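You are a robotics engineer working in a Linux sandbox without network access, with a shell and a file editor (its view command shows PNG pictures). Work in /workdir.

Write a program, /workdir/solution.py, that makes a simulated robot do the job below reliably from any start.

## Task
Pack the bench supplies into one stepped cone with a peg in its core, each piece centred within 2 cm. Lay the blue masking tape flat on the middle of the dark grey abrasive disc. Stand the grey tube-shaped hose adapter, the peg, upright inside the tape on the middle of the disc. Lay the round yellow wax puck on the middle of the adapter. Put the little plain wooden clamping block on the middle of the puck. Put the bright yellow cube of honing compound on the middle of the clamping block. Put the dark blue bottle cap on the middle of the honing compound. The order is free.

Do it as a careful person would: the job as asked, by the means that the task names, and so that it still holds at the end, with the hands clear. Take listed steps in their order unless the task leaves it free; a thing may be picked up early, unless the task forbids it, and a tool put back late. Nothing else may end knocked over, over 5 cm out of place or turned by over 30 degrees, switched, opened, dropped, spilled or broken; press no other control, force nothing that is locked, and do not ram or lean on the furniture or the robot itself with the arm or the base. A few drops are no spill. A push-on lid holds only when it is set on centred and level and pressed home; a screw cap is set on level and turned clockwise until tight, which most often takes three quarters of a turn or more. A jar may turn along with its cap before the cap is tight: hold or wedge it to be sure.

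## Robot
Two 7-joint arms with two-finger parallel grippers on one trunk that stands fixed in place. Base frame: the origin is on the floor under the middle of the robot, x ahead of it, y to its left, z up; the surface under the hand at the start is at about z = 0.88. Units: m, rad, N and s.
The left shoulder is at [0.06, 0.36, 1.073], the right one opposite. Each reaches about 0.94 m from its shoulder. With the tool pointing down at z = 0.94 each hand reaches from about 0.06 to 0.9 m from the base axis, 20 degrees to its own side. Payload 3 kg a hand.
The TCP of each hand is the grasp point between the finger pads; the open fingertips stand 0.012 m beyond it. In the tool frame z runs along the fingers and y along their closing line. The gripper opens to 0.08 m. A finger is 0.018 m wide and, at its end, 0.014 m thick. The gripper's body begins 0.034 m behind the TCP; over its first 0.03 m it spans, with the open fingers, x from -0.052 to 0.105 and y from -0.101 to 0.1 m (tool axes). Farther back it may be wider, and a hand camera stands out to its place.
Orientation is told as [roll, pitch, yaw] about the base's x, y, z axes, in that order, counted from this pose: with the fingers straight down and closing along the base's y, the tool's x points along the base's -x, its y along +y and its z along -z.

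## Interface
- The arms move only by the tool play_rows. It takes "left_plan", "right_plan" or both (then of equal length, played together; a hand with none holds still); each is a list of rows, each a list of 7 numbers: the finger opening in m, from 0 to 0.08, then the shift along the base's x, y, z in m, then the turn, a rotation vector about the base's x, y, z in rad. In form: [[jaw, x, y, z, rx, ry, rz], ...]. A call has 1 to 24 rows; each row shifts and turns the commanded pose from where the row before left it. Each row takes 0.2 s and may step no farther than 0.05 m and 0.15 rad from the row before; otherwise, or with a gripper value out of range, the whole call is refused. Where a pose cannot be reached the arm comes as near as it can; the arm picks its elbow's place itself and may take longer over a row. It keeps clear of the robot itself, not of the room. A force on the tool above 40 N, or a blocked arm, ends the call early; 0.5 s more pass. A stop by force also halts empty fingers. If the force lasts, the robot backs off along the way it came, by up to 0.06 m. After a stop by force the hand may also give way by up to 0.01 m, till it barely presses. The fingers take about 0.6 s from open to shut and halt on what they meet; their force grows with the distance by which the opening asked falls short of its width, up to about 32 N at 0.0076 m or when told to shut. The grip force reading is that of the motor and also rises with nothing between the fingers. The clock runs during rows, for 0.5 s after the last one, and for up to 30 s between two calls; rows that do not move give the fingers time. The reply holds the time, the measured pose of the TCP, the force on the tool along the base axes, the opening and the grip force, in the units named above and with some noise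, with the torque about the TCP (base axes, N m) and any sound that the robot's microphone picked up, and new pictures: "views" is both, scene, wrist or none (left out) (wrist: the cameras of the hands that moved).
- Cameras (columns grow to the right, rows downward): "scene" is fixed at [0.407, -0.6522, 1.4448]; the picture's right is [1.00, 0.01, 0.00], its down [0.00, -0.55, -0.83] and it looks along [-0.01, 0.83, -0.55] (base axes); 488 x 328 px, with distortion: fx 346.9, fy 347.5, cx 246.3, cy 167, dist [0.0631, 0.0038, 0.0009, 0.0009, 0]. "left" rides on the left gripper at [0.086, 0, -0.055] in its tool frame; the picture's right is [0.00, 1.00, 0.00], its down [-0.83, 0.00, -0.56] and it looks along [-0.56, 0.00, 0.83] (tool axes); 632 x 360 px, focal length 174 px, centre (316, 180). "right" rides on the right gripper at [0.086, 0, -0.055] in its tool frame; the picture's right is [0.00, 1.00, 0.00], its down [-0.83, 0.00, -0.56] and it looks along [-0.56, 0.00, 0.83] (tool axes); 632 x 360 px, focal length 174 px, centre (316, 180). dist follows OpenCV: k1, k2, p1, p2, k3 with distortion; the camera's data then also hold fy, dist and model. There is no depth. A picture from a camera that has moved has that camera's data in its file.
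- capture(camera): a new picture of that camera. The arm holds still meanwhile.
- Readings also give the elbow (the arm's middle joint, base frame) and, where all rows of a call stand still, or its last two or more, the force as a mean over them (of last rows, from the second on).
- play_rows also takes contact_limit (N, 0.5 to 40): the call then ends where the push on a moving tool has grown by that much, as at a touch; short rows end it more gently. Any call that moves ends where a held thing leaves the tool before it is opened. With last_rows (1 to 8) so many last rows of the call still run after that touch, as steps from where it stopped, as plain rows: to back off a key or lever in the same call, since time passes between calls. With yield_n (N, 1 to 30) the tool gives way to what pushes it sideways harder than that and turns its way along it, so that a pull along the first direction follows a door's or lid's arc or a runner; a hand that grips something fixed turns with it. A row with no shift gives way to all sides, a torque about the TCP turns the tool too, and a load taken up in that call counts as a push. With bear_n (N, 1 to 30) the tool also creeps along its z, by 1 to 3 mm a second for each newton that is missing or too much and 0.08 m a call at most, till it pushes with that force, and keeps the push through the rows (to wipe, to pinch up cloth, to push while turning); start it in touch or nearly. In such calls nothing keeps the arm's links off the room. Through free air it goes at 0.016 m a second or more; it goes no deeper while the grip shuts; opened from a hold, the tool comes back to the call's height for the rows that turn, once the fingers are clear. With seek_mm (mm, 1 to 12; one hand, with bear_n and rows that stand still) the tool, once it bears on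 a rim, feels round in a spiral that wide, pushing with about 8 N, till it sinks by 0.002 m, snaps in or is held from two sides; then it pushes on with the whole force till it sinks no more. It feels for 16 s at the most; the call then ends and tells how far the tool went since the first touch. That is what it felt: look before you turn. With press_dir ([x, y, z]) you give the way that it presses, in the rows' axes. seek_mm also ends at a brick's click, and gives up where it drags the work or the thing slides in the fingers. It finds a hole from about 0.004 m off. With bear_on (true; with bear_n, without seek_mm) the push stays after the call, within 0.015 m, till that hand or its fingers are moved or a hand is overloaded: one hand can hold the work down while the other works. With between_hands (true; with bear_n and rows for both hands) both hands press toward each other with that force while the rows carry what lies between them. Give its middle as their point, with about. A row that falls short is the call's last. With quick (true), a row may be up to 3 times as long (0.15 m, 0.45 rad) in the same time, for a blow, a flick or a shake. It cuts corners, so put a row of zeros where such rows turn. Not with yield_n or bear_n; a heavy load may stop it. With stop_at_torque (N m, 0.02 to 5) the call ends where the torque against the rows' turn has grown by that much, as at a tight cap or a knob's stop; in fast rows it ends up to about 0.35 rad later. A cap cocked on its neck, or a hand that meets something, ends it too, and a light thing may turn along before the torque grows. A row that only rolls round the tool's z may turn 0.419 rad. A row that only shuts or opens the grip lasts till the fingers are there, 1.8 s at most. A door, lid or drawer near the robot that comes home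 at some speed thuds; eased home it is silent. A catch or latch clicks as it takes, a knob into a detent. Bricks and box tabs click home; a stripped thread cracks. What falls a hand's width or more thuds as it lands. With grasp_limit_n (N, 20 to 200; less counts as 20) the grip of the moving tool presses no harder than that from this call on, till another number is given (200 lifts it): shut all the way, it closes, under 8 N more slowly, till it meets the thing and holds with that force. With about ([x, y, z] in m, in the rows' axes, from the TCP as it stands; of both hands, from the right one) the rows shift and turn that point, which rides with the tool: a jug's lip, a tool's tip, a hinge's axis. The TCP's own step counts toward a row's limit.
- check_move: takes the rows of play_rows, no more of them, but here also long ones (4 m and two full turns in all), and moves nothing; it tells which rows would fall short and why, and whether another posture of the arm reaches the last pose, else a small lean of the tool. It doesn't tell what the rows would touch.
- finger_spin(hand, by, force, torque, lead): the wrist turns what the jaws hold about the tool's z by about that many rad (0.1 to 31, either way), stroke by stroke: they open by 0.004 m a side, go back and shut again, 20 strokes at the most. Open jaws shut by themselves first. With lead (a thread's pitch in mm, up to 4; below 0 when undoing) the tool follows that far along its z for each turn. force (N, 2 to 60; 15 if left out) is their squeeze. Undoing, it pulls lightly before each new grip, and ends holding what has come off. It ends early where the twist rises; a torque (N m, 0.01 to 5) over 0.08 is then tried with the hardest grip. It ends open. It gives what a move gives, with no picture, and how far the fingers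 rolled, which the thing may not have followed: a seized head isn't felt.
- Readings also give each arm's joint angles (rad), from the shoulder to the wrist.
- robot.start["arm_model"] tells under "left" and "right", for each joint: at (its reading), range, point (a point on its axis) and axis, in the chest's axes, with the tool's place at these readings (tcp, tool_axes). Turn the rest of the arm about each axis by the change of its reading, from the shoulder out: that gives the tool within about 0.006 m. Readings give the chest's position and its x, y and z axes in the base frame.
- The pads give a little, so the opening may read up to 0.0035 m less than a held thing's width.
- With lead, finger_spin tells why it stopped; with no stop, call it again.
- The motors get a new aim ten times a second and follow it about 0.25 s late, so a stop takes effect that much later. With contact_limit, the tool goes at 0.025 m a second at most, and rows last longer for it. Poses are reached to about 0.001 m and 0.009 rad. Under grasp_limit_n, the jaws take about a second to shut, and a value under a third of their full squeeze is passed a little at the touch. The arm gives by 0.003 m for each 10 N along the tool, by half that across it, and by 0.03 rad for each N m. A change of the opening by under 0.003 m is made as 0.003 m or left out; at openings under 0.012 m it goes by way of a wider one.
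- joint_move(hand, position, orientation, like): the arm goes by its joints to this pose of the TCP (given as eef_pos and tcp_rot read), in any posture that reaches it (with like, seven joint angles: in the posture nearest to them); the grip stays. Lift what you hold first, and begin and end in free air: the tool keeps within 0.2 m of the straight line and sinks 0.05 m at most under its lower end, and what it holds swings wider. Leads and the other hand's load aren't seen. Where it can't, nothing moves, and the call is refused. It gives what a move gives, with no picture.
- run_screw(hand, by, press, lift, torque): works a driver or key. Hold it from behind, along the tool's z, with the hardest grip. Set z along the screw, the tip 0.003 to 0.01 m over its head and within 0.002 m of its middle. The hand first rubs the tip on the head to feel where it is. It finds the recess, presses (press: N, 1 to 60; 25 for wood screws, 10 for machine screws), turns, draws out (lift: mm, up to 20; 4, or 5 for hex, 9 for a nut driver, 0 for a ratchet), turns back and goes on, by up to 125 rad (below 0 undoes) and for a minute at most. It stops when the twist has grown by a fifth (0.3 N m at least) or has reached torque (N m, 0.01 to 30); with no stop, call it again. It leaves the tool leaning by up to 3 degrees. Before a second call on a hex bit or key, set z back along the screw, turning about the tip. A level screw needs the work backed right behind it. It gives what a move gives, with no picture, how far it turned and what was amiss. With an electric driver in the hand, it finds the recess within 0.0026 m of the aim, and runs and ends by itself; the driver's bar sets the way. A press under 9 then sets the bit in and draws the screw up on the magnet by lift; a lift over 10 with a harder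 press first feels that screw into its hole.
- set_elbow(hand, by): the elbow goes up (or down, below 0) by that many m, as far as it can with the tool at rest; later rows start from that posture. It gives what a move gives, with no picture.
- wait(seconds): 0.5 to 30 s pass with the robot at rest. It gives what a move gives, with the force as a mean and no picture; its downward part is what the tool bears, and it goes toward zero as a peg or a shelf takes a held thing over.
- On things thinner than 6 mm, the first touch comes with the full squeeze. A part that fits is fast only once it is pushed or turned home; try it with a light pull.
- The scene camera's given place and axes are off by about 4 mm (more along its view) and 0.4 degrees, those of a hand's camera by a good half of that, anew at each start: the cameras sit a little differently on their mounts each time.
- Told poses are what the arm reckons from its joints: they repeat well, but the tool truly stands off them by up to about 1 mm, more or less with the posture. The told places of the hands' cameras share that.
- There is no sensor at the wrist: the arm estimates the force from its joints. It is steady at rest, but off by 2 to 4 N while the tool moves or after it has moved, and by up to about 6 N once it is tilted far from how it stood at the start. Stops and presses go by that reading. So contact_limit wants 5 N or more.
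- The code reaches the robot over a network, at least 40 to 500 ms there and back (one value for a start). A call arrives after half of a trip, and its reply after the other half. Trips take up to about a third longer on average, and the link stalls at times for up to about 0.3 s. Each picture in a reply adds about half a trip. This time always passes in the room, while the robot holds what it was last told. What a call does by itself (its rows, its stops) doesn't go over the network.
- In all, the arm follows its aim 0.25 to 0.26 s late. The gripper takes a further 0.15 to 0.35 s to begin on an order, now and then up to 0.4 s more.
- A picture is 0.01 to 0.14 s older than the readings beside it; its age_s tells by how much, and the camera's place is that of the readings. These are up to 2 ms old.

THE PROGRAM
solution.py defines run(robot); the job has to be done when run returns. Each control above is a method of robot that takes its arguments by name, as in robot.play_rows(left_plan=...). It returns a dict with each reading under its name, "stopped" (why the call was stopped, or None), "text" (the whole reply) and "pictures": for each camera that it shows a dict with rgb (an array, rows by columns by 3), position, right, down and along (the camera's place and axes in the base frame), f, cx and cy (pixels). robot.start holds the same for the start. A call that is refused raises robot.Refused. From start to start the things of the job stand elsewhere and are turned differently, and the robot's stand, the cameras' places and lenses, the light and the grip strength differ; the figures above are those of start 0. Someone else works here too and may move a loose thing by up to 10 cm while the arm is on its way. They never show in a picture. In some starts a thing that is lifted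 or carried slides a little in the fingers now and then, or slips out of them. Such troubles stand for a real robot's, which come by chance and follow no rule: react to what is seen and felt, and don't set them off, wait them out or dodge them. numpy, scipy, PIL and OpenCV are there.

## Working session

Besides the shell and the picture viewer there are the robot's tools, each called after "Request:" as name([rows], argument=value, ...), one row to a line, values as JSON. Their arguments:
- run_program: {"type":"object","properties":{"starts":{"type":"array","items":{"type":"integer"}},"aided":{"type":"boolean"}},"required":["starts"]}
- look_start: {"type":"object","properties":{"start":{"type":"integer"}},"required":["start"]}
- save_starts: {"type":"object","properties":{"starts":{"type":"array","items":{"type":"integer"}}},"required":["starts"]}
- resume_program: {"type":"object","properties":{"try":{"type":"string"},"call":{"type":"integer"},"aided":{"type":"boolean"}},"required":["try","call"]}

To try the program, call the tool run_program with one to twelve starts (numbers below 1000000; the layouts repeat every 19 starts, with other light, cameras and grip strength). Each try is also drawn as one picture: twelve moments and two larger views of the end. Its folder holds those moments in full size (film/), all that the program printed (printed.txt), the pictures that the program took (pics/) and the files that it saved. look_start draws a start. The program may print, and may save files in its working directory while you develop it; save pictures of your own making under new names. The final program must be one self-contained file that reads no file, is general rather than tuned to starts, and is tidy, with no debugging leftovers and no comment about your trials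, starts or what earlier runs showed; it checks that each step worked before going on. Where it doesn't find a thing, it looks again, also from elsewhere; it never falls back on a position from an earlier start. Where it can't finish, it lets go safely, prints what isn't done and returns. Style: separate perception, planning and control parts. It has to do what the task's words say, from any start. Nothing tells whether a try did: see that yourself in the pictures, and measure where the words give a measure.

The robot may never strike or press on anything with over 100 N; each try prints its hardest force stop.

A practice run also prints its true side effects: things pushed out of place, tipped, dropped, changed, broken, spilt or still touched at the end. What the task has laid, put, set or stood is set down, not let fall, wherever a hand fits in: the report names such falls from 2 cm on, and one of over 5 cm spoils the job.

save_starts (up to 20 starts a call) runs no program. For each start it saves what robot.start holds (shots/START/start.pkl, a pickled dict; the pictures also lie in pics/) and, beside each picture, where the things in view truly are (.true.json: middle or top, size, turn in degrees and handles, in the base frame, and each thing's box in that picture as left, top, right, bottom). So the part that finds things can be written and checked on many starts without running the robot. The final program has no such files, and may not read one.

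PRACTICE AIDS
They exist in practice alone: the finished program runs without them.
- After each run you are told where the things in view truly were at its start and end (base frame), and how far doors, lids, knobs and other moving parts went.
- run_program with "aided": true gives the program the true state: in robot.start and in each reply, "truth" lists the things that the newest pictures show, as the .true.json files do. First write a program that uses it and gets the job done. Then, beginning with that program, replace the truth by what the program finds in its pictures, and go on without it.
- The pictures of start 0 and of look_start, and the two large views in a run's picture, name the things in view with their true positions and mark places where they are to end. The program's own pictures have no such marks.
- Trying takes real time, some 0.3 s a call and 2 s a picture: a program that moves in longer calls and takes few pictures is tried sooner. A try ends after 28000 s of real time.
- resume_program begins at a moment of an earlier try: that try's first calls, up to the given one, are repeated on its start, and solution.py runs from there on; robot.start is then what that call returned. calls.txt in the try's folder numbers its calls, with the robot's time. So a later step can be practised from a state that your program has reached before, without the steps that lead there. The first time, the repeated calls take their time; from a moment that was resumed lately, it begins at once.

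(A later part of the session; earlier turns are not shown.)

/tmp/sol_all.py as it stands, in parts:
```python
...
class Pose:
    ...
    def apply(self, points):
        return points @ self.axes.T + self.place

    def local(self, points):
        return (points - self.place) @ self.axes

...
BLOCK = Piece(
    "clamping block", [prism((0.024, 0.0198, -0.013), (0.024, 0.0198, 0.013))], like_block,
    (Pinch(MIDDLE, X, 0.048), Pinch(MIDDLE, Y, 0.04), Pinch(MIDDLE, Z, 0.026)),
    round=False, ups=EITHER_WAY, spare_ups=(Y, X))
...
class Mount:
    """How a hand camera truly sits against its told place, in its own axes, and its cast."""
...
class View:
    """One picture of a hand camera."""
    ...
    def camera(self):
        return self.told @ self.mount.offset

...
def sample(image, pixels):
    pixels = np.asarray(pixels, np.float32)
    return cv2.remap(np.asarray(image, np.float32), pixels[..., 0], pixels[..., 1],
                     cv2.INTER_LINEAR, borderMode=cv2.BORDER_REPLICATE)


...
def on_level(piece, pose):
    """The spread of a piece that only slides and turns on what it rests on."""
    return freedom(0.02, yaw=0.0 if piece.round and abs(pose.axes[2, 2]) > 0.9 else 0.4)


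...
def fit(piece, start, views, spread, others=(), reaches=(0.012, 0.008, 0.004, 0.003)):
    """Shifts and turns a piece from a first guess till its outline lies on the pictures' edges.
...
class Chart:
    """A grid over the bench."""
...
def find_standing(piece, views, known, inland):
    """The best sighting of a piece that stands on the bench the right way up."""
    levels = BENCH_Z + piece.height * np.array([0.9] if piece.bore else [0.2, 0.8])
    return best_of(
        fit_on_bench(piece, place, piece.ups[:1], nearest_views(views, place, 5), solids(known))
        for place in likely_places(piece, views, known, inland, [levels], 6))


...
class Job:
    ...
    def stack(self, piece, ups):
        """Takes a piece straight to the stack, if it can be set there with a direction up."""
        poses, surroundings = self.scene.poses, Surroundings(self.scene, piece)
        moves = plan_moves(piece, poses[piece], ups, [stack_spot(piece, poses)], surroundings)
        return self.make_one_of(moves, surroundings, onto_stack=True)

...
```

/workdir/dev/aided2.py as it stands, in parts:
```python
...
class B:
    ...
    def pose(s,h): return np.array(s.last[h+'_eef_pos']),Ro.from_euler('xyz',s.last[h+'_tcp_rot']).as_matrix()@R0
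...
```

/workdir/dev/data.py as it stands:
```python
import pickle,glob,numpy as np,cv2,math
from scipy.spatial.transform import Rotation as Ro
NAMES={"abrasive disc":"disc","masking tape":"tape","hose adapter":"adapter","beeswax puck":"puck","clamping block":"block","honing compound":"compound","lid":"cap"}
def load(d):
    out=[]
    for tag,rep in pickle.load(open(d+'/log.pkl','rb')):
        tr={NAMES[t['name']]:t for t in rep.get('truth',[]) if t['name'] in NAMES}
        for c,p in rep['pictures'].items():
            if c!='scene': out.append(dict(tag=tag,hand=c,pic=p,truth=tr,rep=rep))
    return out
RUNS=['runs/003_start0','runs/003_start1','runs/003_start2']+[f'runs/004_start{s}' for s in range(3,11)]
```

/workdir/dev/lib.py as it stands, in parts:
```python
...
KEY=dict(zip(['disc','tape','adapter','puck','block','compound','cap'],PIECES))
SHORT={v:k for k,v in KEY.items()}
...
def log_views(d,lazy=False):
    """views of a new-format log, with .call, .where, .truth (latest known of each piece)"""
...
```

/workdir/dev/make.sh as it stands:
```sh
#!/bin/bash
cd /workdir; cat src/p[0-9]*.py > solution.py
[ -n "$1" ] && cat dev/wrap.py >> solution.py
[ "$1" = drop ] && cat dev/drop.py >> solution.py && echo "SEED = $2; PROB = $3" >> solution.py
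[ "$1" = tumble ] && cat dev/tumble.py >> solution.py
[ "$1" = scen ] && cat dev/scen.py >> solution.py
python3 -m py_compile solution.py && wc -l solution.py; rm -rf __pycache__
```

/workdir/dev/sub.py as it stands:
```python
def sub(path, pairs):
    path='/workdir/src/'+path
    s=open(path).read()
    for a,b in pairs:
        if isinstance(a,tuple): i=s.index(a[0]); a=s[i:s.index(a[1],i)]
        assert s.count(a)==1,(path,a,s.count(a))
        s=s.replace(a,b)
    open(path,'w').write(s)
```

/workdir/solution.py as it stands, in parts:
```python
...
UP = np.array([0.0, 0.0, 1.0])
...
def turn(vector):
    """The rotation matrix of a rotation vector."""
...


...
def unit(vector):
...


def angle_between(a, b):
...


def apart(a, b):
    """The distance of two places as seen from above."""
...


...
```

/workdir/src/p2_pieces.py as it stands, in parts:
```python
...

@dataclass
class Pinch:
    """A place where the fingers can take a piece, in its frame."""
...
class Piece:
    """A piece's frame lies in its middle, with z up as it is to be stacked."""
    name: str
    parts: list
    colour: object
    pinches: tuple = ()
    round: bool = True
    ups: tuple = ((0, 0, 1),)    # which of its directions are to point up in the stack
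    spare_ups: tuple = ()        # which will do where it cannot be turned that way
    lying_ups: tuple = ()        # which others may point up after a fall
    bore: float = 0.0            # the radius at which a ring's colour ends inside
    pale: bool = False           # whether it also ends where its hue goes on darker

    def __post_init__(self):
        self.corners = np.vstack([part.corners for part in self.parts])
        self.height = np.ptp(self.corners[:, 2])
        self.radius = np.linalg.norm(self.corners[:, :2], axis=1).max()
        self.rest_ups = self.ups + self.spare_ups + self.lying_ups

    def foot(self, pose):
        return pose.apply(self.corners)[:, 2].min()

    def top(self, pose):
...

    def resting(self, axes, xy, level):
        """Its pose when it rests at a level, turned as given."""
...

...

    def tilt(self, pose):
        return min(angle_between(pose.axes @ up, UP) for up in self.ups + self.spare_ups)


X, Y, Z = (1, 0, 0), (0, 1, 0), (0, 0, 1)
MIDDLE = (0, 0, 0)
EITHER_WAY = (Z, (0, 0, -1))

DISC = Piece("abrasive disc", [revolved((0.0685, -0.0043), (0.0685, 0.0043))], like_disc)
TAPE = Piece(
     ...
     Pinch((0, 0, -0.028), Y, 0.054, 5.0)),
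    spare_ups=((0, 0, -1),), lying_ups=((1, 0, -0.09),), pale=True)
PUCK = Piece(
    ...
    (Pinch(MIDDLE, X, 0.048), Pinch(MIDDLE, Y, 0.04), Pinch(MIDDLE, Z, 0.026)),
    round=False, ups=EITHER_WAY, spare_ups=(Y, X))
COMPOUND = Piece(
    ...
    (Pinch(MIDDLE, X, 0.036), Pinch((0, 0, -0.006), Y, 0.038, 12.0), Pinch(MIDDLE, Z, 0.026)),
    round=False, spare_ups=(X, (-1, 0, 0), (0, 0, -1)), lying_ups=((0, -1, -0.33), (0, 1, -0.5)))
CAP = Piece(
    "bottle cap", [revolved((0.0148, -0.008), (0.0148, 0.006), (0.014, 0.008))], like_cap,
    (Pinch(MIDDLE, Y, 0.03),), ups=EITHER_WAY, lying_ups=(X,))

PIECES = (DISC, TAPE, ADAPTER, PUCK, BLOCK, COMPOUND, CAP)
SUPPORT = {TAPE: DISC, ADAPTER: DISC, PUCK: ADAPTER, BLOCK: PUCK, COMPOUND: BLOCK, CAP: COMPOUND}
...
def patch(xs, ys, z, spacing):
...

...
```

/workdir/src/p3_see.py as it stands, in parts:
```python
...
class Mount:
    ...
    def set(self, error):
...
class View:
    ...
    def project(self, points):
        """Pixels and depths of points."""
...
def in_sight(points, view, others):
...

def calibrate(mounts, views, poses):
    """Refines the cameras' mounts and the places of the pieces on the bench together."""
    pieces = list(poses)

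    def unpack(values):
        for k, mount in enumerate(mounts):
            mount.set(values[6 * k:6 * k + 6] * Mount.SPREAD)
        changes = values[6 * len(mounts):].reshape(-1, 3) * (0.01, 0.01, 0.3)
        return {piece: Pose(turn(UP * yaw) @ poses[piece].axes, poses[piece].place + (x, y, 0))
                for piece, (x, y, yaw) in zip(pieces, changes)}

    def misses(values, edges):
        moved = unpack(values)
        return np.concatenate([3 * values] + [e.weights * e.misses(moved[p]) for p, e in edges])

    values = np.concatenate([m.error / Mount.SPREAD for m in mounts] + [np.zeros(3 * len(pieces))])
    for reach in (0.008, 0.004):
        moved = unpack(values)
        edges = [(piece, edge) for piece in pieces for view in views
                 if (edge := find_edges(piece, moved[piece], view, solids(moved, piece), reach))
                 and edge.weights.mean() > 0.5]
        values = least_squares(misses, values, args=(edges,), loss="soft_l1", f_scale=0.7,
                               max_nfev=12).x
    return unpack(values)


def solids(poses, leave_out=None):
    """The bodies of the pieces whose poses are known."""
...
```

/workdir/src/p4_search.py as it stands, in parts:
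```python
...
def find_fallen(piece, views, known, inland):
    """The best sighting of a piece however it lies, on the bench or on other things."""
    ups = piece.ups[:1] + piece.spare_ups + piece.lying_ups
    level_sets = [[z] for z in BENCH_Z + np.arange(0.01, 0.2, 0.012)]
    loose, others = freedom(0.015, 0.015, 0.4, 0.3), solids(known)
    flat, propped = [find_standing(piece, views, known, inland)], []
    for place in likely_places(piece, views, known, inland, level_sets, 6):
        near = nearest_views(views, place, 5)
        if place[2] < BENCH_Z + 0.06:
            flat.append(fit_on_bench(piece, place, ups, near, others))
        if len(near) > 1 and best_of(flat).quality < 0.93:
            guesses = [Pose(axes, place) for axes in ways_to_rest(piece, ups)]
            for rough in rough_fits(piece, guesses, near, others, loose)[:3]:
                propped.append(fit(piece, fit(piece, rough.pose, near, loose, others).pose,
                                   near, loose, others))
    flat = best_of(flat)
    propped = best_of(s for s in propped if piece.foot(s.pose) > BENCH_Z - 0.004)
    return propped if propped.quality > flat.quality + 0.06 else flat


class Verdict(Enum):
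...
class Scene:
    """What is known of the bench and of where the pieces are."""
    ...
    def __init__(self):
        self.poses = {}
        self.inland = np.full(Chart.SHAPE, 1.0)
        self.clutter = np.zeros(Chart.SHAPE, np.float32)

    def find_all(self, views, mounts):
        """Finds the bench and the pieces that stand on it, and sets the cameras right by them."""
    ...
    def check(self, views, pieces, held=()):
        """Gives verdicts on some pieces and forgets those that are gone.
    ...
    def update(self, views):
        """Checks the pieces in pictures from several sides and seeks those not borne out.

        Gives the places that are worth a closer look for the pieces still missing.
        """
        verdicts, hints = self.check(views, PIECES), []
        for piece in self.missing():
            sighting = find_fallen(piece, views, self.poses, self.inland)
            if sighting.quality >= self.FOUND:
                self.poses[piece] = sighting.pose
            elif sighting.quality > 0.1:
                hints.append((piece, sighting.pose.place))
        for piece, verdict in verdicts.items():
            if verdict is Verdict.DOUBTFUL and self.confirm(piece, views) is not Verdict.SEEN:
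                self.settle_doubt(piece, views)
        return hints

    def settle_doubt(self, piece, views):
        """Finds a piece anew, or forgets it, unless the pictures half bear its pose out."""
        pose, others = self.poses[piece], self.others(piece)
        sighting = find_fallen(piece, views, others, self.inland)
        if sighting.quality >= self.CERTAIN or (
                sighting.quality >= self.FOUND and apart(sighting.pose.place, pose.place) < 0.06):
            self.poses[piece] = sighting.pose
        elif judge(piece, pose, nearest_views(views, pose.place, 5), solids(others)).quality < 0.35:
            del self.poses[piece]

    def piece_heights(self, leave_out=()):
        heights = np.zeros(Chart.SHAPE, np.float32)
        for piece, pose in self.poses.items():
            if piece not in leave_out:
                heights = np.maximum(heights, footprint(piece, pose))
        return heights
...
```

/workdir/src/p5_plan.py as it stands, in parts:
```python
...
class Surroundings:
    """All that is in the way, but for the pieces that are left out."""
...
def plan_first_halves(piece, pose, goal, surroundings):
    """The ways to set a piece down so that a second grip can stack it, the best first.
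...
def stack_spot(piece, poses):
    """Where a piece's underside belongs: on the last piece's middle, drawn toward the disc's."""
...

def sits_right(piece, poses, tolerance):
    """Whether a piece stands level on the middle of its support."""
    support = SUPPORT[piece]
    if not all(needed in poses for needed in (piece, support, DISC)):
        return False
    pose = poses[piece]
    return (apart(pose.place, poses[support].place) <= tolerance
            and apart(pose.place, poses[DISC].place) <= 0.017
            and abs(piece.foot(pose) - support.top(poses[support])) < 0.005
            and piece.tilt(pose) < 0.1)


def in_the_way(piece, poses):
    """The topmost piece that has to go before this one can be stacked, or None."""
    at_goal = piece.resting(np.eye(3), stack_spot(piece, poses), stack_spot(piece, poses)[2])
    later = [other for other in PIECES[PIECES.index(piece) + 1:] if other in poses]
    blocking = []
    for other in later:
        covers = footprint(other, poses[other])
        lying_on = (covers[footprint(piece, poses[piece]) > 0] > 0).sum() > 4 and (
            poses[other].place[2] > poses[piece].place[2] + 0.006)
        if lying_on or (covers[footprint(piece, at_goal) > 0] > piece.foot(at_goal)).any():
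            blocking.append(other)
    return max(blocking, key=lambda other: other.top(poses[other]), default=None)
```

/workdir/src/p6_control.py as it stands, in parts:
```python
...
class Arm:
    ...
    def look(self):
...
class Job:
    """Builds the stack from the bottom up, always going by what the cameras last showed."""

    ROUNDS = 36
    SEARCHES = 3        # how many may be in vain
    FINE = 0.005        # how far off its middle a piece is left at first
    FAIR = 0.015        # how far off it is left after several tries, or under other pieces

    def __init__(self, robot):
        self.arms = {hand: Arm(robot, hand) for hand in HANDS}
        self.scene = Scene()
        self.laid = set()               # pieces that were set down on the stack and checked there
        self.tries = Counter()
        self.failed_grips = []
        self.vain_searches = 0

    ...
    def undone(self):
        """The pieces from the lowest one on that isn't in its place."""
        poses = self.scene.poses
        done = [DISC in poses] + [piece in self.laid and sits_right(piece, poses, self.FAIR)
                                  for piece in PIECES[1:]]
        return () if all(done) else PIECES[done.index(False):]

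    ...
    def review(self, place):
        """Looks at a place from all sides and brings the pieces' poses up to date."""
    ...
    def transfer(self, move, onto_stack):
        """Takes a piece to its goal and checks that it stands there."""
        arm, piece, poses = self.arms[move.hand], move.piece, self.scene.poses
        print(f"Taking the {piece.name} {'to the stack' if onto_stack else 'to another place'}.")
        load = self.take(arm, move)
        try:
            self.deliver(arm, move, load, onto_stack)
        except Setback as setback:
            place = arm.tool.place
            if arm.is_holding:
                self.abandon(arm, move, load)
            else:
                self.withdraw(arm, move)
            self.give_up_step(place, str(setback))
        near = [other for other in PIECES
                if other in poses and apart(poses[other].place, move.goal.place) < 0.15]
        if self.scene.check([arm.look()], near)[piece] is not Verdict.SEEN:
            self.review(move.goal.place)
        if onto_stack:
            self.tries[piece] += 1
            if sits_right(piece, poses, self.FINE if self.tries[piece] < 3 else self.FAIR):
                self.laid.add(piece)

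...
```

View /tmp/s.png

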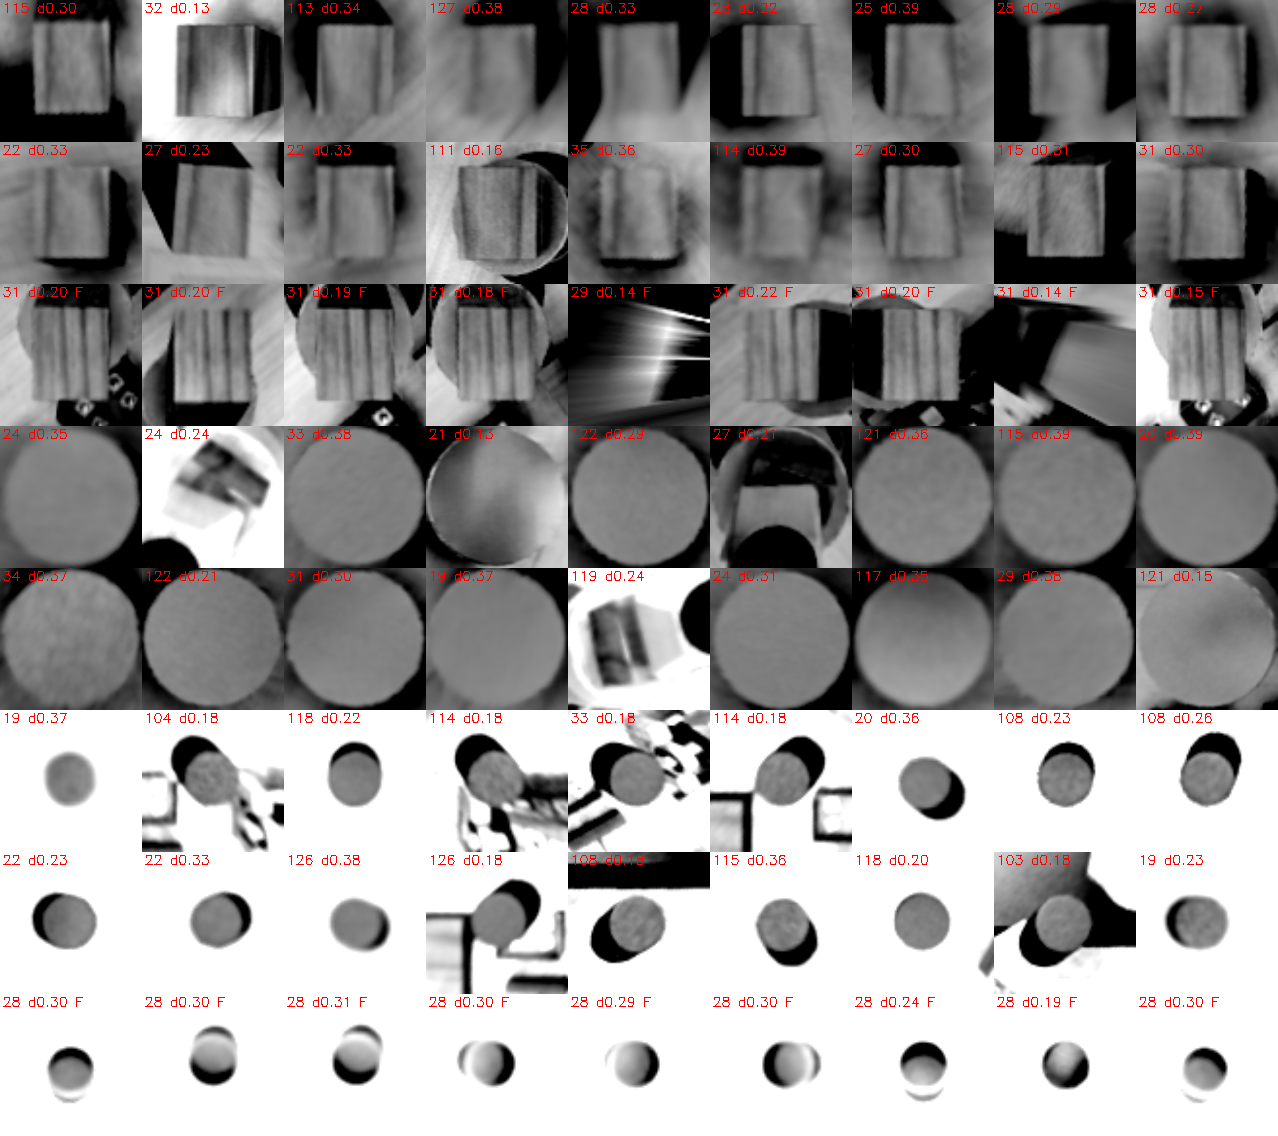

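```bash
cd /workdir && cat > /tmp/f2.py <<'E'
import sys; sys.path.insert(0,'/workdir/dev')
from lib import *
import json
D=pickle.load(open('/tmp/faces.pkl','rb'))
# add the flipped block of 016_start1281
def extra():
    d='/workdir/runs/016_start1281/pics/'; m=Mount(); out=[]
    def V(n):
        j=json.load(open(d+f'{n:03d}_right.json')); j['rgb']=cv2.imread(d+f'{n:03d}_right.png')[...,::-1]
        ax=np.array([j['right'],j['down'],j['along']]).T; loc=np.array([[0,1,0],[-.83,0,-.56],[-.56,0,.83]]).T
        A=Rotation.from_matrix(ax@loc.T).as_matrix(); return View(j,m,Pose(A,np.array(j['position'])-A@[.086,0,-.055]),.07)
    for n in (25,28,31,33,36,38,41,43): V(n)
    vs=[V(n) for n in (155,157,160,162,167,169)]
    s=find_standing(BLOCK,vs,{},np.ones(Chart.SHAPE)); print(s.pose.place,s.quality)
    for w in vs:
        p=fit(BLOCK,s.pose,[w],on_level(BLOCK,s.pose)).pose
        out.append(dict(run='016_start1281',call=0,where='',piece='block',axes=p.axes,place=p.place,flipped=True,light=w.colours[2],corner=np.zeros(2),cam=(w.camera.axes,w.camera.place),focal=w.focal,centre=w.centre,onstack=False))
    return out
D+=extra(); pickle.dump(D,open('/tmp/faces2.pkl','wb'))
E
python3 /tmp/f2.py; cat > /tmp/f3.py <<'E'
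import sys; sys.path.insert(0,'/workdir/dev')
from lib import *
D=pickle.load(open('/tmp/faces2.pkl','rb'))
def meas(x,share,deg,blur):
    p=KEY[x['piece']]; hx,hy,hz=p.corners.max(0)
    g=np.stack(np.meshgrid(np.arange(-share*hx,share*hx+1e-6,.001),np.arange(-share*hy,share*hy+1e-6,.001),indexing='ij'),-1)
    pts=Pose(x['axes'],x['place']).apply(np.dstack([g,np.full(g.shape[:2],hz)]))
    l=Pose(*x['cam']).local(pts); px=l[...,:2]/l[...,2:]*x['focal']+x['centre']-x['corner']
    f=sample(x['light'],px)
    if blur: f=cv2.GaussianBlur(f,(0,0),blur)
    u,v=g[...,0].ravel()*100,g[...,1].ravel()*100
    A=np.array([u**i*v**j for i in range(deg+1) for j in range(deg+1-i)]).T
    f=f.ravel(); r=f-A@np.linalg.lstsq(A,f,rcond=None)[0]
    return r.std()
def ok(x):
    s=x['cam'][1]-x['place']; d=np.linalg.norm(s)
    return s[2]/d>.7 and .15<d<.36 and not (x['onstack'] and x['piece']=='block' and 'review' in x['where'] and not x['flipped'])
for pc in ('block','cap'):
  for share in (.5,.55,.6):
   for deg in (0,1,2):
    for blur in (0,.8):
      o=f'{pc} {share} {deg} {blur}'
      for fl in (False,True):
        m=np.array([meas(x,share,deg,blur) for x in D if x['piece']==pc and x['flipped']==fl and ok(x)])
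        o+=f' | n{len(m)} '+' '.join('%.3f'%v for v in np.percentile(m,[0,10,50] if fl else [50,90,98,100]))
      print(o)
E
python3 /tmp/f3.py
```

```text
[ 0.51217553 -0.16410825  0.893     ] 0.8446590738542848
block 0.5 0 0 | n260 0.037 0.044 0.071 0.093 | n12 0.021 0.025 0.043
block 0.5 0 0.8 | n260 0.035 0.043 0.069 0.092 | n12 0.019 0.023 0.037
block 0.5 1 0 | n260 0.019 0.023 0.026 0.030 | n12 0.018 0.025 0.042
block 0.5 1 0.8 | n260 0.016 0.020 0.023 0.027 | n12 0.017 0.023 0.036
block 0.5 2 0 | n260 0.012 0.015 0.017 0.020 | n12 0.017 0.023 0.040
block 0.5 2 0.8 | n260 0.010 0.012 0.013 0.018 | n12 0.015 0.021 0.034
block 0.55 0 0 | n260 0.042 0.051 0.081 0.100 | n12 0.021 0.026 0.043
block 0.55 0 0.8 | n260 0.040 0.049 0.078 0.098 | n12 0.019 0.023 0.036
block 0.55 1 0 | n260 0.025 0.029 0.035 0.039 | n12 0.018 0.025 0.042
block 0.55 1 0.8 | n260 0.022 0.026 0.031 0.036 | n12 0.016 0.023 0.036
block 0.55 2 0 | n260 0.015 0.018 0.020 0.023 | n12 0.016 0.024 0.041
block 0.55 2 0.8 | n260 0.013 0.015 0.016 0.021 | n12 0.015 0.021 0.034
block 0.6 0 0 | n260 0.046 0.057 0.089 0.105 | n12 0.021 0.026 0.043
block 0.6 0 0.8 | n260 0.044 0.054 0.087 0.104 | n12 0.019 0.023 0.037
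block 0.6 1 0 | n260 0.030 0.036 0.044 0.048 | n12 0.019 0.026 0.043
block 0.6 1 0.8 | n260 0.028 0.033 0.040 0.045 | n12 0.017 0.023 0.036
block 0.6 2 0 | n260 0.017 0.020 0.022 0.025 | n12 0.017 0.024 0.041
block 0.6 2 0.8 | n260 0.015 0.017 0.019 0.023 | n12 0.015 0.021 0.035
cap 0.5 0 0 | n439 0.015 0.030 0.048 0.062 | n10 0.158 0.176 0.267
cap 0.5 0 0.8 | n439 0.013 0.027 0.046 0.059 | n10 0.149 0.163 0.255
cap 0.5 1 0 | n439 0.010 0.019 0.026 0.033 | n10 0.078 0.101 0.142
cap 0.5 1 0.8 | n439 0.008 0.015 0.020 0.024 | n10 0.063 0.088 0.119
cap 0.5 2 0 | n439 0.008 0.017 0.022 0.029 | n10 0.029 0.047 0.110
cap 0.5 2 0.8 | n439 0.006 0.013 0.016 0.022 | n10 0.023 0.033 0.079
cap 0.55 0 0 | n439 0.017 0.036 0.059 0.074 | n10 0.194 0.208 0.277
cap 0.55 0 0.8 | n439 0.015 0.032 0.053 0.064 | n10 0.185 0.191 0.260
cap 0.55 1 0 | n439 0.011 0.023 0.042 0.066 | n10 0.115 0.130 0.182
cap 0.55 1 0.8 | n439 0.009 0.018 0.031 0.053 | n10 0.087 0.116 0.147
cap 0.55 2 0 | n439 0.010 0.021 0.036 0.050 | n10 0.045 0.098 0.179
cap 0.55 2 0.8 | n439 0.007 0.015 0.026 0.039 | n10 0.036 0.067 0.142
cap 0.6 0 0 | n439 0.020 0.044 0.065 0.098 | n10 0.198 0.212 0.299
cap 0.6 0 0.8 | n439 0.017 0.037 0.063 0.083 | n10 0.187 0.198 0.266
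cap 0.6 1 0 | n439 0.014 0.030 0.058 0.086 | n10 0.131 0.142 0.223
cap 0.6 1 0.8 | n439 0.010 0.022 0.048 0.073 | n10 0.101 0.127 0.186
cap 0.6 2 0 | n439 0.012 0.026 0.048 0.065 | n10 0.069 0.119 0.214
cap 0.6 2 0.8 | n439 0.008 0.019 0.035 0.053 | n10 0.047 0.087 0.178
```

```bash
cd /workdir && python3 - <<'E'
s=open('/tmp/f3.py').read()
s=s.replace("s[2]/d>.7 and .15<d<.36","s[2]/d>.6 and d<.26").replace("(.5,.55,.6)","(.45,.5)").replace("(0,1,2)","(1,2)").replace("(0,.8)","(.6,1.)")
s+='''
for x in D:
    if x['flipped'] and ok(x): print(x['piece'],x['run'][4:],x['where'][5:20],'d%.2f'%np.linalg.norm(x['cam'][1]-x['place']),'%.3f'%meas(x,.5,2,.8))
X=sorted([x for x in D if not x['flipped'] and ok(x) and x['piece']!='puck'],key=lambda x:-meas(x,.5,2,.8))[:14]
for x in X: print('up',x['piece'],x['run'][4:],x['where'][5:25],x['onstack'],'d%.2f'%np.linalg.norm(x['cam'][1]-x['place']),'%.3f'%meas(x,.5,2,.8))
'''
open('/tmp/f4.py','w').write(s)
E
python3 /tmp/f4.py
```

```text
block 0.45 1 0.6 | n140 0.015 0.024 0.042 0.065 | n10 0.034 0.040 0.043
block 0.45 1 1.0 | n140 0.013 0.022 0.040 0.061 | n10 0.030 0.035 0.038
block 0.45 2 0.6 | n140 0.010 0.016 0.031 0.062 | n10 0.033 0.034 0.041
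block 0.45 2 1.0 | n140 0.008 0.014 0.028 0.058 | n10 0.029 0.029 0.035
block 0.5 1 0.6 | n140 0.019 0.030 0.046 0.069 | n10 0.032 0.037 0.041
block 0.5 1 1.0 | n140 0.018 0.027 0.044 0.065 | n10 0.028 0.033 0.035
block 0.5 2 0.6 | n140 0.013 0.019 0.033 0.067 | n10 0.031 0.034 0.039
block 0.5 2 1.0 | n140 0.011 0.017 0.031 0.062 | n10 0.027 0.029 0.033
cap 0.45 1 0.6 | n317 0.009 0.021 0.033 0.043 | n2 0.082 0.086 0.104
cap 0.45 1 1.0 | n317 0.008 0.018 0.029 0.038 | n2 0.074 0.077 0.091
cap 0.45 2 0.6 | n317 0.008 0.016 0.024 0.030 | n2 0.021 0.025 0.041
cap 0.45 2 1.0 | n317 0.006 0.012 0.018 0.027 | n2 0.020 0.023 0.034
cap 0.5 1 0.6 | n317 0.010 0.022 0.035 0.048 | n2 0.095 0.100 0.119
cap 0.5 1 1.0 | n317 0.009 0.019 0.032 0.044 | n2 0.086 0.091 0.107
cap 0.5 2 0.6 | n317 0.008 0.017 0.024 0.032 | n2 0.024 0.028 0.044
cap 0.5 2 1.0 | n317 0.006 0.013 0.019 0.029 | n2 0.022 0.025 0.037
cap start28 transfer<make_o d0.19 0.023
cap start28 aim_at<reach_ro d0.24 0.058
block start31 aim_at<reach_ro d0.18 0.036
block start31 look_from<revie d0.22 0.034
block start31 look_from<revie d0.20 0.036
block start31 look_from<revie d0.20 0.034
block start31 look_from<revie d0.20 0.040
block start31 aim_at<reach_ro d0.19 0.036
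block start31 aim_at<reach_ro d0.13 0.041
block start31 transfer<make_o d0.15 0.036
block start1281  d0.21 0.029
block start1281  d0.13 0.032
up block start122 aim_at<reach_round False d0.13 0.065
up block start103 aim_at<reach_round False d0.13 0.062
up block start27 aim_at<reach_round False d0.13 0.062
up cap start19 aim_at<reach_round False d0.13 0.030
up cap start114 aim_at<reach_round False d0.13 0.027
up cap start117 aim_at<reach_round False d0.12 0.025
up block start117 aim_at<reach_round False d0.13 0.023
up block start104 aim_at<reach_round False d0.13 0.022
up cap start115 aim_at<reach_round False d0.13 0.022
up block start115 aim_at<reach_round False d0.13 0.022
up cap start35 aim_at<reach_round False d0.13 0.022
up cap start35 aim_at<reach_round False d0.12 0.022
up cap start115 look_from<review True d0.18 0.022
up block start120 aim_at<reach_round False d0.13 0.022
```

```bash
cd /workdir && sed -i 's/s\[2\]\/d>.6 and d<.26/s[2]\/d>.6 and .16<d<.26/; s/(.45,.5)/(.4,.45,.5)/; s/(.6,1.)/(0,.6)/' /tmp/f4.py && python3 /tmp/f4.py | head -24
```

```text
block 0.4 1 0 | n60 0.012 0.014 0.017 0.021 | n7 0.037 0.042 0.048
block 0.4 1 0.6 | n60 0.010 0.012 0.015 0.020 | n7 0.034 0.038 0.043
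block 0.4 2 0 | n60 0.010 0.012 0.012 0.015 | n7 0.036 0.040 0.046
block 0.4 2 0.6 | n60 0.008 0.009 0.010 0.014 | n7 0.034 0.037 0.042
block 0.45 1 0 | n60 0.014 0.016 0.019 0.023 | n7 0.036 0.040 0.047
block 0.45 1 0.6 | n60 0.012 0.014 0.018 0.022 | n7 0.034 0.038 0.043
block 0.45 2 0 | n60 0.011 0.013 0.013 0.017 | n7 0.035 0.039 0.045
block 0.45 2 0.6 | n60 0.009 0.011 0.011 0.016 | n7 0.033 0.036 0.041
block 0.5 1 0 | n60 0.019 0.021 0.024 0.026 | n7 0.035 0.039 0.045
block 0.5 1 0.6 | n60 0.017 0.019 0.022 0.025 | n7 0.032 0.035 0.041
block 0.5 2 0 | n60 0.013 0.015 0.017 0.020 | n7 0.034 0.038 0.044
block 0.5 2 0.6 | n60 0.012 0.013 0.014 0.019 | n7 0.031 0.034 0.039
cap 0.4 1 0 | n226 0.009 0.019 0.023 0.034 | n2 0.063 0.068 0.086
cap 0.4 1 0.6 | n226 0.007 0.016 0.019 0.030 | n2 0.057 0.060 0.074
cap 0.4 2 0 | n226 0.008 0.017 0.020 0.030 | n2 0.019 0.023 0.040
cap 0.4 2 0.6 | n226 0.006 0.013 0.017 0.025 | n2 0.016 0.019 0.032
cap 0.45 1 0 | n226 0.009 0.019 0.024 0.032 | n2 0.088 0.093 0.113
cap 0.45 1 0.6 | n226 0.008 0.016 0.020 0.028 | n2 0.082 0.086 0.104
cap 0.45 2 0 | n226 0.008 0.017 0.022 0.030 | n2 0.023 0.028 0.047
cap 0.45 2 0.6 | n226 0.007 0.014 0.018 0.025 | n2 0.021 0.025 0.041
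cap 0.5 1 0 | n226 0.010 0.019 0.024 0.031 | n2 0.103 0.108 0.128
cap 0.5 1 0.6 | n226 0.008 0.016 0.021 0.027 | n2 0.095 0.100 0.119
cap 0.5 2 0 | n226 0.008 0.018 0.022 0.029 | n2 0.029 0.033 0.051
cap 0.5 2 0.6 | n226 0.007 0.015 0.019 0.024 | n2 0.024 0.028 0.044
```

```bash
cd /workdir && cp -r src /tmp/src_v1 && cp solution.py dev/solution_v1.py && python3 - <<'E'
import sys; sys.path.insert(0,'dev')
from sub import sub
sub('p2_pieces.py',[
("""    pale: bool = False           # whether it also ends where its hue goes on darker
""","""    pale: bool = False           # whether it also ends where its hue goes on darker
    plain: float = 0.0           # an unevenness that its top stays under and its underside passes
"""),
("""        self.rest_ups = self.ups + self.spare_ups + self.lying_ups
""","""        self.rest_ups = self.ups + self.spare_ups + self.lying_ups
        ends_alike = self.plain or DOWNWARD in self.ups
        self.distinct_ups = tuple(up for up in self.rest_ups if not (ends_alike and up == DOWNWARD))
"""),
("""    def tilt(self, pose):
        return min(angle_between(pose.axes @ up, UP) for up in self.ups + self.spare_ups)


X, Y, Z = (1, 0, 0), (0, 1, 0), (0, 0, 1)
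MIDDLE = (0, 0, 0)
EITHER_WAY = (Z, (0, 0, -1))

""","""
"""),
("""@dataclass
class Pinch:""","""X, Y, Z, DOWNWARD = (1, 0, 0), (0, 1, 0), (0, 0, 1), (0, 0, -1)
MIDDLE = (0, 0, 0)
EITHER_WAY = (Z, DOWNWARD)


@dataclass
class Pinch:"""),
("    ups: tuple = ((0, 0, 1),)    #","    ups: tuple = (Z,)            #"),
("    spare_ups=((0, 0, -1),), lying_ups=((1, 0, -0.09),), pale=True)","    spare_ups=(DOWNWARD,), lying_ups=((1, 0, -0.09),), pale=True)"),
("    round=False, ups=EITHER_WAY, spare_ups=(Y, X))","    round=False, spare_ups=(DOWNWARD, Y, X), plain=0.026)"),
("spare_ups=(X, (-1, 0, 0), (0, 0, -1)),","spare_ups=(X, (-1, 0, 0), DOWNWARD),"),
("(Pinch(MIDDLE, Y, 0.03),), ups=EITHER_WAY, lying_ups=(X,))","(Pinch(MIDDLE, Y, 0.03),), spare_ups=(DOWNWARD,), lying_ups=(X,), plain=0.05)"),
])
sub('p3_see.py',[
("""def calibrate(mounts, views, poses):""",'''def unevenness(piece, pose, views, others):
    """How much the middle of a piece's upper end varies in brightness, by grain or by a hollow.

    Gives a value for each picture that shows it from above, near by but clear of the hand's shadow.
    """
    x, y = 0.45 * piece.corners.max(axis=0)[:2]
    face = patch((-x, x), (-y, y), math.copysign(piece.height / 2, pose.axes[2, 2]), 0.001)
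    values = []
    for view in views:
        sight = view.camera.place - pose.place
        if (0.16 < np.linalg.norm(sight) < 0.26 and unit(sight)[2] > 0.6
                and in_sight(pose.apply(face), view, others).all()):
            light = sample(view.colours[2], view.project(pose.apply(face))[0][None])[0]
            values.append(np.std(light - face @ np.linalg.lstsq(face, light, rcond=None)[0]))
    return values


def calibrate(mounts, views, poses):''')])
sub('p4_search.py',[
("""    ups = piece.ups[:1] + piece.spare_ups + piece.lying_ups
    level_sets""","""    ups = piece.distinct_ups
    level_sets"""),
("""        self.poses = {}
        self.inland""","""        self.poses = {}
        self.strayed = set()    # pieces that had to be found anew, and so may have turned over
        self.inland"""),
("""            if sighting.quality >= self.FOUND:
                self.poses[piece] = sighting.pose
            elif""","""            if sighting.quality >= self.FOUND:
                self.take_note(piece, sighting.pose)
            elif"""),
("""                self.settle_doubt(piece, views)
        return hints
""",'''                self.settle_doubt(piece, views)
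        for piece in self.strayed:
            if piece.plain and piece in self.poses:
                self.tell_ends(piece, views)
        return hints

    def take_note(self, piece, pose):
        self.poses[piece] = pose
        self.strayed.add(piece)

    def tell_ends(self, piece, views):
        """Turns a piece's pose over if the other one of its two like ends is seen to be up."""
        pose = self.poses[piece]
        if abs(pose.axes[2, 2]) > 0.95:
            values = unevenness(piece, pose, views, solids(self.poses, piece))
            if values and (np.median(values) > piece.plain) == (pose.axes[2, 2] > 0):
                self.poses[piece] = Pose(pose.axes * (1, -1, -1), pose.place)
'''),
("""apart(sighting.pose.place, pose.place) < 0.06):
            self.poses[piece] = sighting.pose""","""apart(sighting.pose.place, pose.place) < 0.06):
            self.take_note(piece, sighting.pose)"""),
])
sub('p5_plan.py',[
(("def sits_right(","def in_the_way("),'''def sits_right(piece, poses, strictly):
    """Whether a piece stands level on the middle of its support: as it should, or as will do."""
    support = SUPPORT[piece]
    if not all(needed in poses for needed in (piece, support, DISC)):
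        return False
    tolerance, ups = (0.005, piece.ups) if strictly else (0.015, piece.ups + piece.spare_ups)
    pose = poses[piece]
    return (apart(pose.place, poses[support].place) <= tolerance
            and apart(pose.place, poses[DISC].place) <= 0.017
            and abs(piece.foot(pose) - support.top(poses[support])) < 0.005
            and any(angle_between(pose.axes @ up, UP) < 0.1 for up in ups))


''')])
sub('p6_control.py',[
("""    FINE = 0.005        # how far off its middle a piece is left at first
    FAIR = 0.015        # how far off it is left after several tries, or under other pieces
""","""    STRICT_TRIES = 3    # how often a piece is stacked before less than the best will do
"""),
("sits_right(piece, poses, self.FAIR)\n","sits_right(piece, poses, False)\n"),
("""        if self.scene.check([arm.look()], near)[piece] is not Verdict.SEEN:
            self.review(move.goal.place)
""","""        verdict = self.scene.check([arm.look()], near)[piece]
        if verdict is not Verdict.SEEN or (onto_stack and piece in self.scene.strayed):
            self.review(move.goal.place)
"""),
("sits_right(piece, poses, self.FINE if self.tries[piece] < 3 else self.FAIR):","sits_right(piece, poses, strictly=self.tries[piece] <= self.STRICT_TRIES):"),
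("""        done = [DISC in poses] + [piece in self.laid and sits_right(piece, poses, False)
                                  for piece in PIECES[1:]]""","""        done = [DISC in poses] + [piece in self.laid and sits_right(piece, poses, strictly=False)
                                  for piece in PIECES[1:]]"""),
("STRICT_TRIES = 3    # how often a piece is stacked before less than the best will do","STRICT_TRIES = 3    # how often a piece is stacked before less than the best will do "[:-1]),
])
E
sed -n 100,135p src/p2_pieces.py; grep -n "tilt\|FINE\|FAIR" src/*.py
cat > /tmp/pl.py <<'E'
import sys; sys.path.insert(0,'/workdir/dev')
from lib import *
for run in ('015_start122','015_start120','015_start127'):
    m,V,log=log_views(run,lazy=True); sc=Scene(); sc.find_all(V[:16],list(m.values())); del V,log
    base=dict(sc.poses)
    for piece in (BLOCK,CAP):
      for yaw in np.arange(8)*math.pi/4:
        sc.poses=dict(base)
        for p in PIECES[1:PIECES.index(piece)+1]:
            s=stack_spot(p,sc.poses); sc.poses[p]=p.resting(turn(UP*yaw)*((1,-1,-1) if p is piece else 1),s,s[2])
        t=time.time(); su=Surroundings(sc,piece)
        mv=next(iter(plan_first_halves(piece,sc.poses[piece],stack_spot(piece,sc.poses),su)),None)
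        print(run[4:],SHORT[piece],'%.1f'%yaw,mv and (mv.hand,round(mv.cost,1),mv.goal.place.round(2),'z',mv.goal.axes[2].round(2)),'%.1fs'%(time.time()-t))
E
python3 /tmp/pl.py
```

```text
        pose = Pose(axes, np.array([xy[0], xy[1], 0.0]))
        return pose.shifted(UP * (level - self.foot(pose)))

    def settled(self, axes):
        """The turn into which it tips when it is let go on a level face."""
        return upright(max((unit(axes @ up) for up in self.rest_ups), key=UP.dot)) @ axes


DISC = Piece("abrasive disc", [revolved((0.0685, -0.0043), (0.0685, 0.0043))], like_disc)
TAPE = Piece(
    "masking tape", [revolved((0.056, -0.0125), (0.056, 0.0125))], like_tape,
    (Pinch((0, 0.047, 0), Y, 0.018), Pinch((0, -0.047, 0), Y, 0.018)), ups=EITHER_WAY, bore=0.041)
ADAPTER = Piece(
    "hose adapter",
    [revolved((0.026, -0.045), (0.029, -0.014)), revolved((0.031, -0.014), (0.032, 0.017)),
     revolved((0.033, 0.017), (0.0335, 0.045))], like_adapter,
    (Pinch((0, 0, 0.023), Y, 0.067), Pinch((0, 0, 0.034), Y, 0.067, 1.0),
     Pinch((0, 0, -0.028), Y, 0.054, 5.0)),
    spare_ups=(DOWNWARD,), lying_ups=((1, 0, -0.09),), pale=True)
PUCK = Piece(
    "wax puck", [revolved((0.0352, -0.011), (0.036, -0.009), (0.036, 0.009), (0.035, 0.011))],
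    like_puck, (Pinch(MIDDLE, Y, 0.072),), ups=EITHER_WAY, lying_ups=(X,))
BLOCK = Piece(
    "clamping block", [prism((0.024, 0.0198, -0.013), (0.024, 0.0198, 0.013))], like_block,
    (Pinch(MIDDLE, X, 0.048), Pinch(MIDDLE, Y, 0.04), Pinch(MIDDLE, Z, 0.026)),
    round=False, spare_ups=(DOWNWARD, Y, X), plain=0.026)
COMPOUND = Piece(
    "honing compound",
    [Solid(np.vstack([
        prism((0.016, 0.0174, -0.013), (0.017, 0.0187, -0.0105)).corners,
        prism((0.017, 0.0097, 0.011), (0.016, 0.0075, 0.013)).corners + (0, 0.0018, 0)]))],
    like_compound,
    (Pinch(MIDDLE, X, 0.036), Pinch((0, 0, -0.006), Y, 0.038, 12.0), Pinch(MIDDLE, Z, 0.026)),
    round=False, spare_ups=(X, (-1, 0, 0), DOWNWARD), lying_ups=((0, -1, -0.33), (0, 1, -0.5)))
CAP = Piece(
    "bottle cap", [revolved((0.0148, -0.008), (0.0148, 0.006), (0.014, 0.008))], like_cap,
start122 block 0.0 ('right', np.float64(20.2), array([ 0.38, -0.02,  1.02]), 'z', array([ 1.,  0., -0.])) 3.9s
start122 block 0.8 ('left', np.float64(19.5), array([ 0.38, -0.02,  1.02]), 'z', array([ 1., -0., -0.])) 4.9s
start122 block 1.6 ('left', np.float64(19.5), array([ 0.38, -0.02,  1.02]), 'z', array([ 1., -0., -0.])) 3.8s
start122 block 2.4 ('left', np.float64(19.2), array([ 0.38, -0.02,  1.02]), 'z', array([ 1., -0., -0.])) 3.8s
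start122 block 3.1 ('right', np.float64(19.5), array([ 0.38, -0.02,  1.02]), 'z', array([ 1., -0., -0.])) 4.1s
start122 block 3.9 ('right', np.float64(19.2), array([ 0.38, -0.02,  1.02]), 'z', array([ 1., -0., -0.])) 4.6s
start122 block 4.7 ('right', np.float64(19.5), array([ 0.38, -0.02,  1.02]), 'z', array([ 1.,  0., -0.])) 3.1s
start122 block 5.5 ('right', np.float64(19.6), array([ 0.38, -0.02,  1.02]), 'z', array([ 1.,  0., -0.])) 3.4s
start122 cap 0.0 ('right', np.float64(20.7), array([0.4 , 0.16, 0.89]), 'z', array([ 1.,  0., -0.])) 2.8s
start122 cap 0.8 ('left', np.float64(19.8), array([0.4 , 0.16, 0.89]), 'z', array([ 1., -0., -0.])) 3.2s
start122 cap 1.6 ('left', np.float64(19.8), array([0.4 , 0.16, 0.89]), 'z', array([ 1., -0., -0.])) 3.5s
start122 cap 2.4 ('left', np.float64(19.4), array([0.4 , 0.16, 0.89]), 'z', array([ 1., -0., -0.])) 4.4s
start122 cap 3.1 ('left', np.float64(19.5), array([0.4 , 0.16, 0.89]), 'z', array([ 1., -0., -0.])) 2.8s
start122 cap 3.9 ('left', np.float64(19.6), array([0.4 , 0.16, 0.89]), 'z', array([ 1., -0., -0.])) 4.3s
start122 cap 4.7 ('right', np.float64(19.9), array([ 0.38, -0.21,  0.89]), 'z', array([ 1.,  0., -0.])) 2.8s
start122 cap 5.5 ('right', np.float64(19.8), array([ 0.38, -0.21,  0.89]), 'z', array([ 1.,  0., -0.])) 3.4s
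start120 block 0.0 ('right', np.float64(20.3), array([ 0.4 , -0.16,  0.9 ]), 'z', array([ 0.,  1., -0.])) 4.6s
start120 block 0.8 ('left', np.float64(20.3), array([0.43, 0.11, 1.02]), 'z', array([ 1., -0., -0.])) 6.2s
start120 block 1.6 ('left', np.float64(19.5), array([0.43, 0.11, 1.02]), 'z', array([ 1., -0., -0.])) 3.7s
start120 block 2.4 ('left', np.float64(19.3), array([0.43, 0.11, 1.02]), 'z', array([ 1., -0., -0.])) 3.5s
start120 block 3.1 ('left', np.float64(19.4), array([0.43, 0.11, 1.02]), 'z', array([ 1., -0., -0.])) 5.0s
start120 block 3.9 ('right', np.float64(19.4), array([0.43, 0.11, 1.02]), 'z', array([ 1., -0., -0.])) 3.6s
start120 block 4.7 ('right', np.float64(19.5), array([0.43, 0.11, 1.02]), 'z', array([ 1.,  0., -0.])) 4.1s
start120 block 5.5 ('right', np.float64(19.8), array([0.43, 0.11, 1.02]), 'z', array([ 1.,  0., -0.])) 4.6s
start120 cap 0.0 ('right', np.float64(20.9), array([ 0.42, -0.15,  0.89]), 'z', array([ 1.,  0., -0.])) 3.4s
start120 cap 0.8 ('left', np.float64(20.5), array([ 0.35, -0.07,  0.89]), 'z', array([ 1., -0., -0.])) 2.7s
start120 cap 1.6 ('left', np.float64(19.7), array([ 0.35, -0.07,  0.89]), 'z', array([ 1., -0., -0.])) 3.2s
start120 cap 2.4 ('left', np.float64(20.4), array([ 0.35, -0.07,  0.89]), 'z', array([ 1., -0., -0.])) 4.0s
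start120 cap 3.1 ('right', np.float64(19.4), array([ 0.42, -0.15,  0.89]), 'z', array([ 1., -0., -0.])) 3.8s
start120 cap 3.9 ('right', np.float64(19.3), array([ 0.42, -0.15,  0.89]), 'z', array([ 1., -0., -0.])) 3.6s
start120 cap 4.7 ('right', np.float64(19.5), array([ 0.42, -0.15,  0.89]), 'z', array([ 1.,  0., -0.])) 2.1s
start120 cap 5.5 ('right', np.float64(20.0), array([ 0.42, -0.15,  0.89]), 'z', array([ 1.,  0., -0.])) 3.4s
start127 block 0.0 ('right', np.float64(20.3), array([ 0.44, -0.26,  0.9 ]), 'z', array([ 0.,  1., -0.])) 3.3s
start127 block 0.8 ('left', np.float64(20.0), array([ 0.46, -0.05,  1.02]), 'z', array([ 1., -0., -0.])) 5.8s
start127 block 1.6 ('left', np.float64(19.5), array([ 0.46, -0.05,  1.02]), 'z', array([ 1., -0., -0.])) 3.9s
start127 block 2.4 ('left', np.float64(19.4), array([ 0.46, -0.05,  1.02]), 'z', array([ 1., -0., -0.])) 3.6s
start127 block 3.1 ('right', np.float64(19.5), array([ 0.46, -0.05,  1.02]), 'z', array([ 1., -0., -0.])) 4.0s
start127 block 3.9 ('right', np.float64(19.3), array([ 0.46, -0.05,  1.02]), 'z', array([ 1., -0., -0.])) 5.2s
start127 block 4.7 ('right', np.float64(19.5), array([ 0.46, -0.05,  1.02]), 'z', array([ 1.,  0., -0.])) 4.3s
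start127 block 5.5 ('right', np.float64(19.6), array([ 0.46, -0.05,  1.02]), 'z', array([ 1.,  0., -0.])) 5.5s
start127 cap 0.0 ('right', np.float64(20.9), array([ 0.44, -0.24,  0.89]), 'z', array([ 1.,  0., -0.])) 3.9s
start127 cap 0.8 ('left', np.float64(20.4), array([0.44, 0.14, 0.89]), 'z', array([ 1., -0., -0.])) 4.4s
start127 cap 1.6 ('left', np.float64(19.7), array([0.44, 0.14, 0.89]), 'z', array([ 1., -0., -0.])) 3.6s
start127 cap 2.4 ('left', np.float64(19.5), array([0.44, 0.14, 0.89]), 'z', array([ 1., -0., -0.])) 4.2s
start127 cap 3.1 ('right', np.float64(19.4), array([ 0.44, -0.24,  0.89]), 'z', array([ 1., -0., -0.])) 3.8s
start127 cap 3.9 ('right', np.float64(18.8), array([ 0.54, -0.22,  0.89]), 'z', array([ 1., -0., -0.])) 3.9s
start127 cap 4.7 ('right', np.float64(19.7), array([ 0.44, -0.24,  0.89]), 'z', array([ 1.,  0., -0.])) 2.6s
start127 cap 5.5 ('right', np.float64(20.0), array([ 0.54, -0.22,  0.89]), 'z', array([ 1.,  0., -0.])) 3.4s
```

```bash
cd /workdir && cat > dev/flip.py <<'E'


# ---- development: a false belief makes the program turn the block and the cap over once ----
_tell = Scene.tell_ends
_lied = set()
def _t(self, piece, views):
    pose = self.poses[piece]
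    if pose.place[2] > 0.98 and piece not in _lied:
        _lied.add(piece); self.poses[piece] = Pose(pose.axes * (1, -1, -1), pose.place); print('LIED', piece.name)
        return
    if abs(pose.axes[2, 2]) > .95 and (v := unevenness(piece, pose, views, solids(self.poses, piece))):
        _tell(self, piece, views); print('ENDS', piece.name, np.round(v, 3), int(round(pose.axes[2, 2])), '->', int(round(self.poses[piece].axes[2, 2])))
Scene.tell_ends = _t
_fa = Scene.find_all
def _f(self, *a): _fa(self, *a); self.strayed |= {BLOCK, CAP}
Scene.find_all = _f
E
sed -i 's|^\[ "$1" = scen \].*|&\n[ "$1" = flip ] \&\& cat dev/flip.py >> solution.py|' dev/make.sh && dev/make.sh flip
```

```text
1856 solution.py
```

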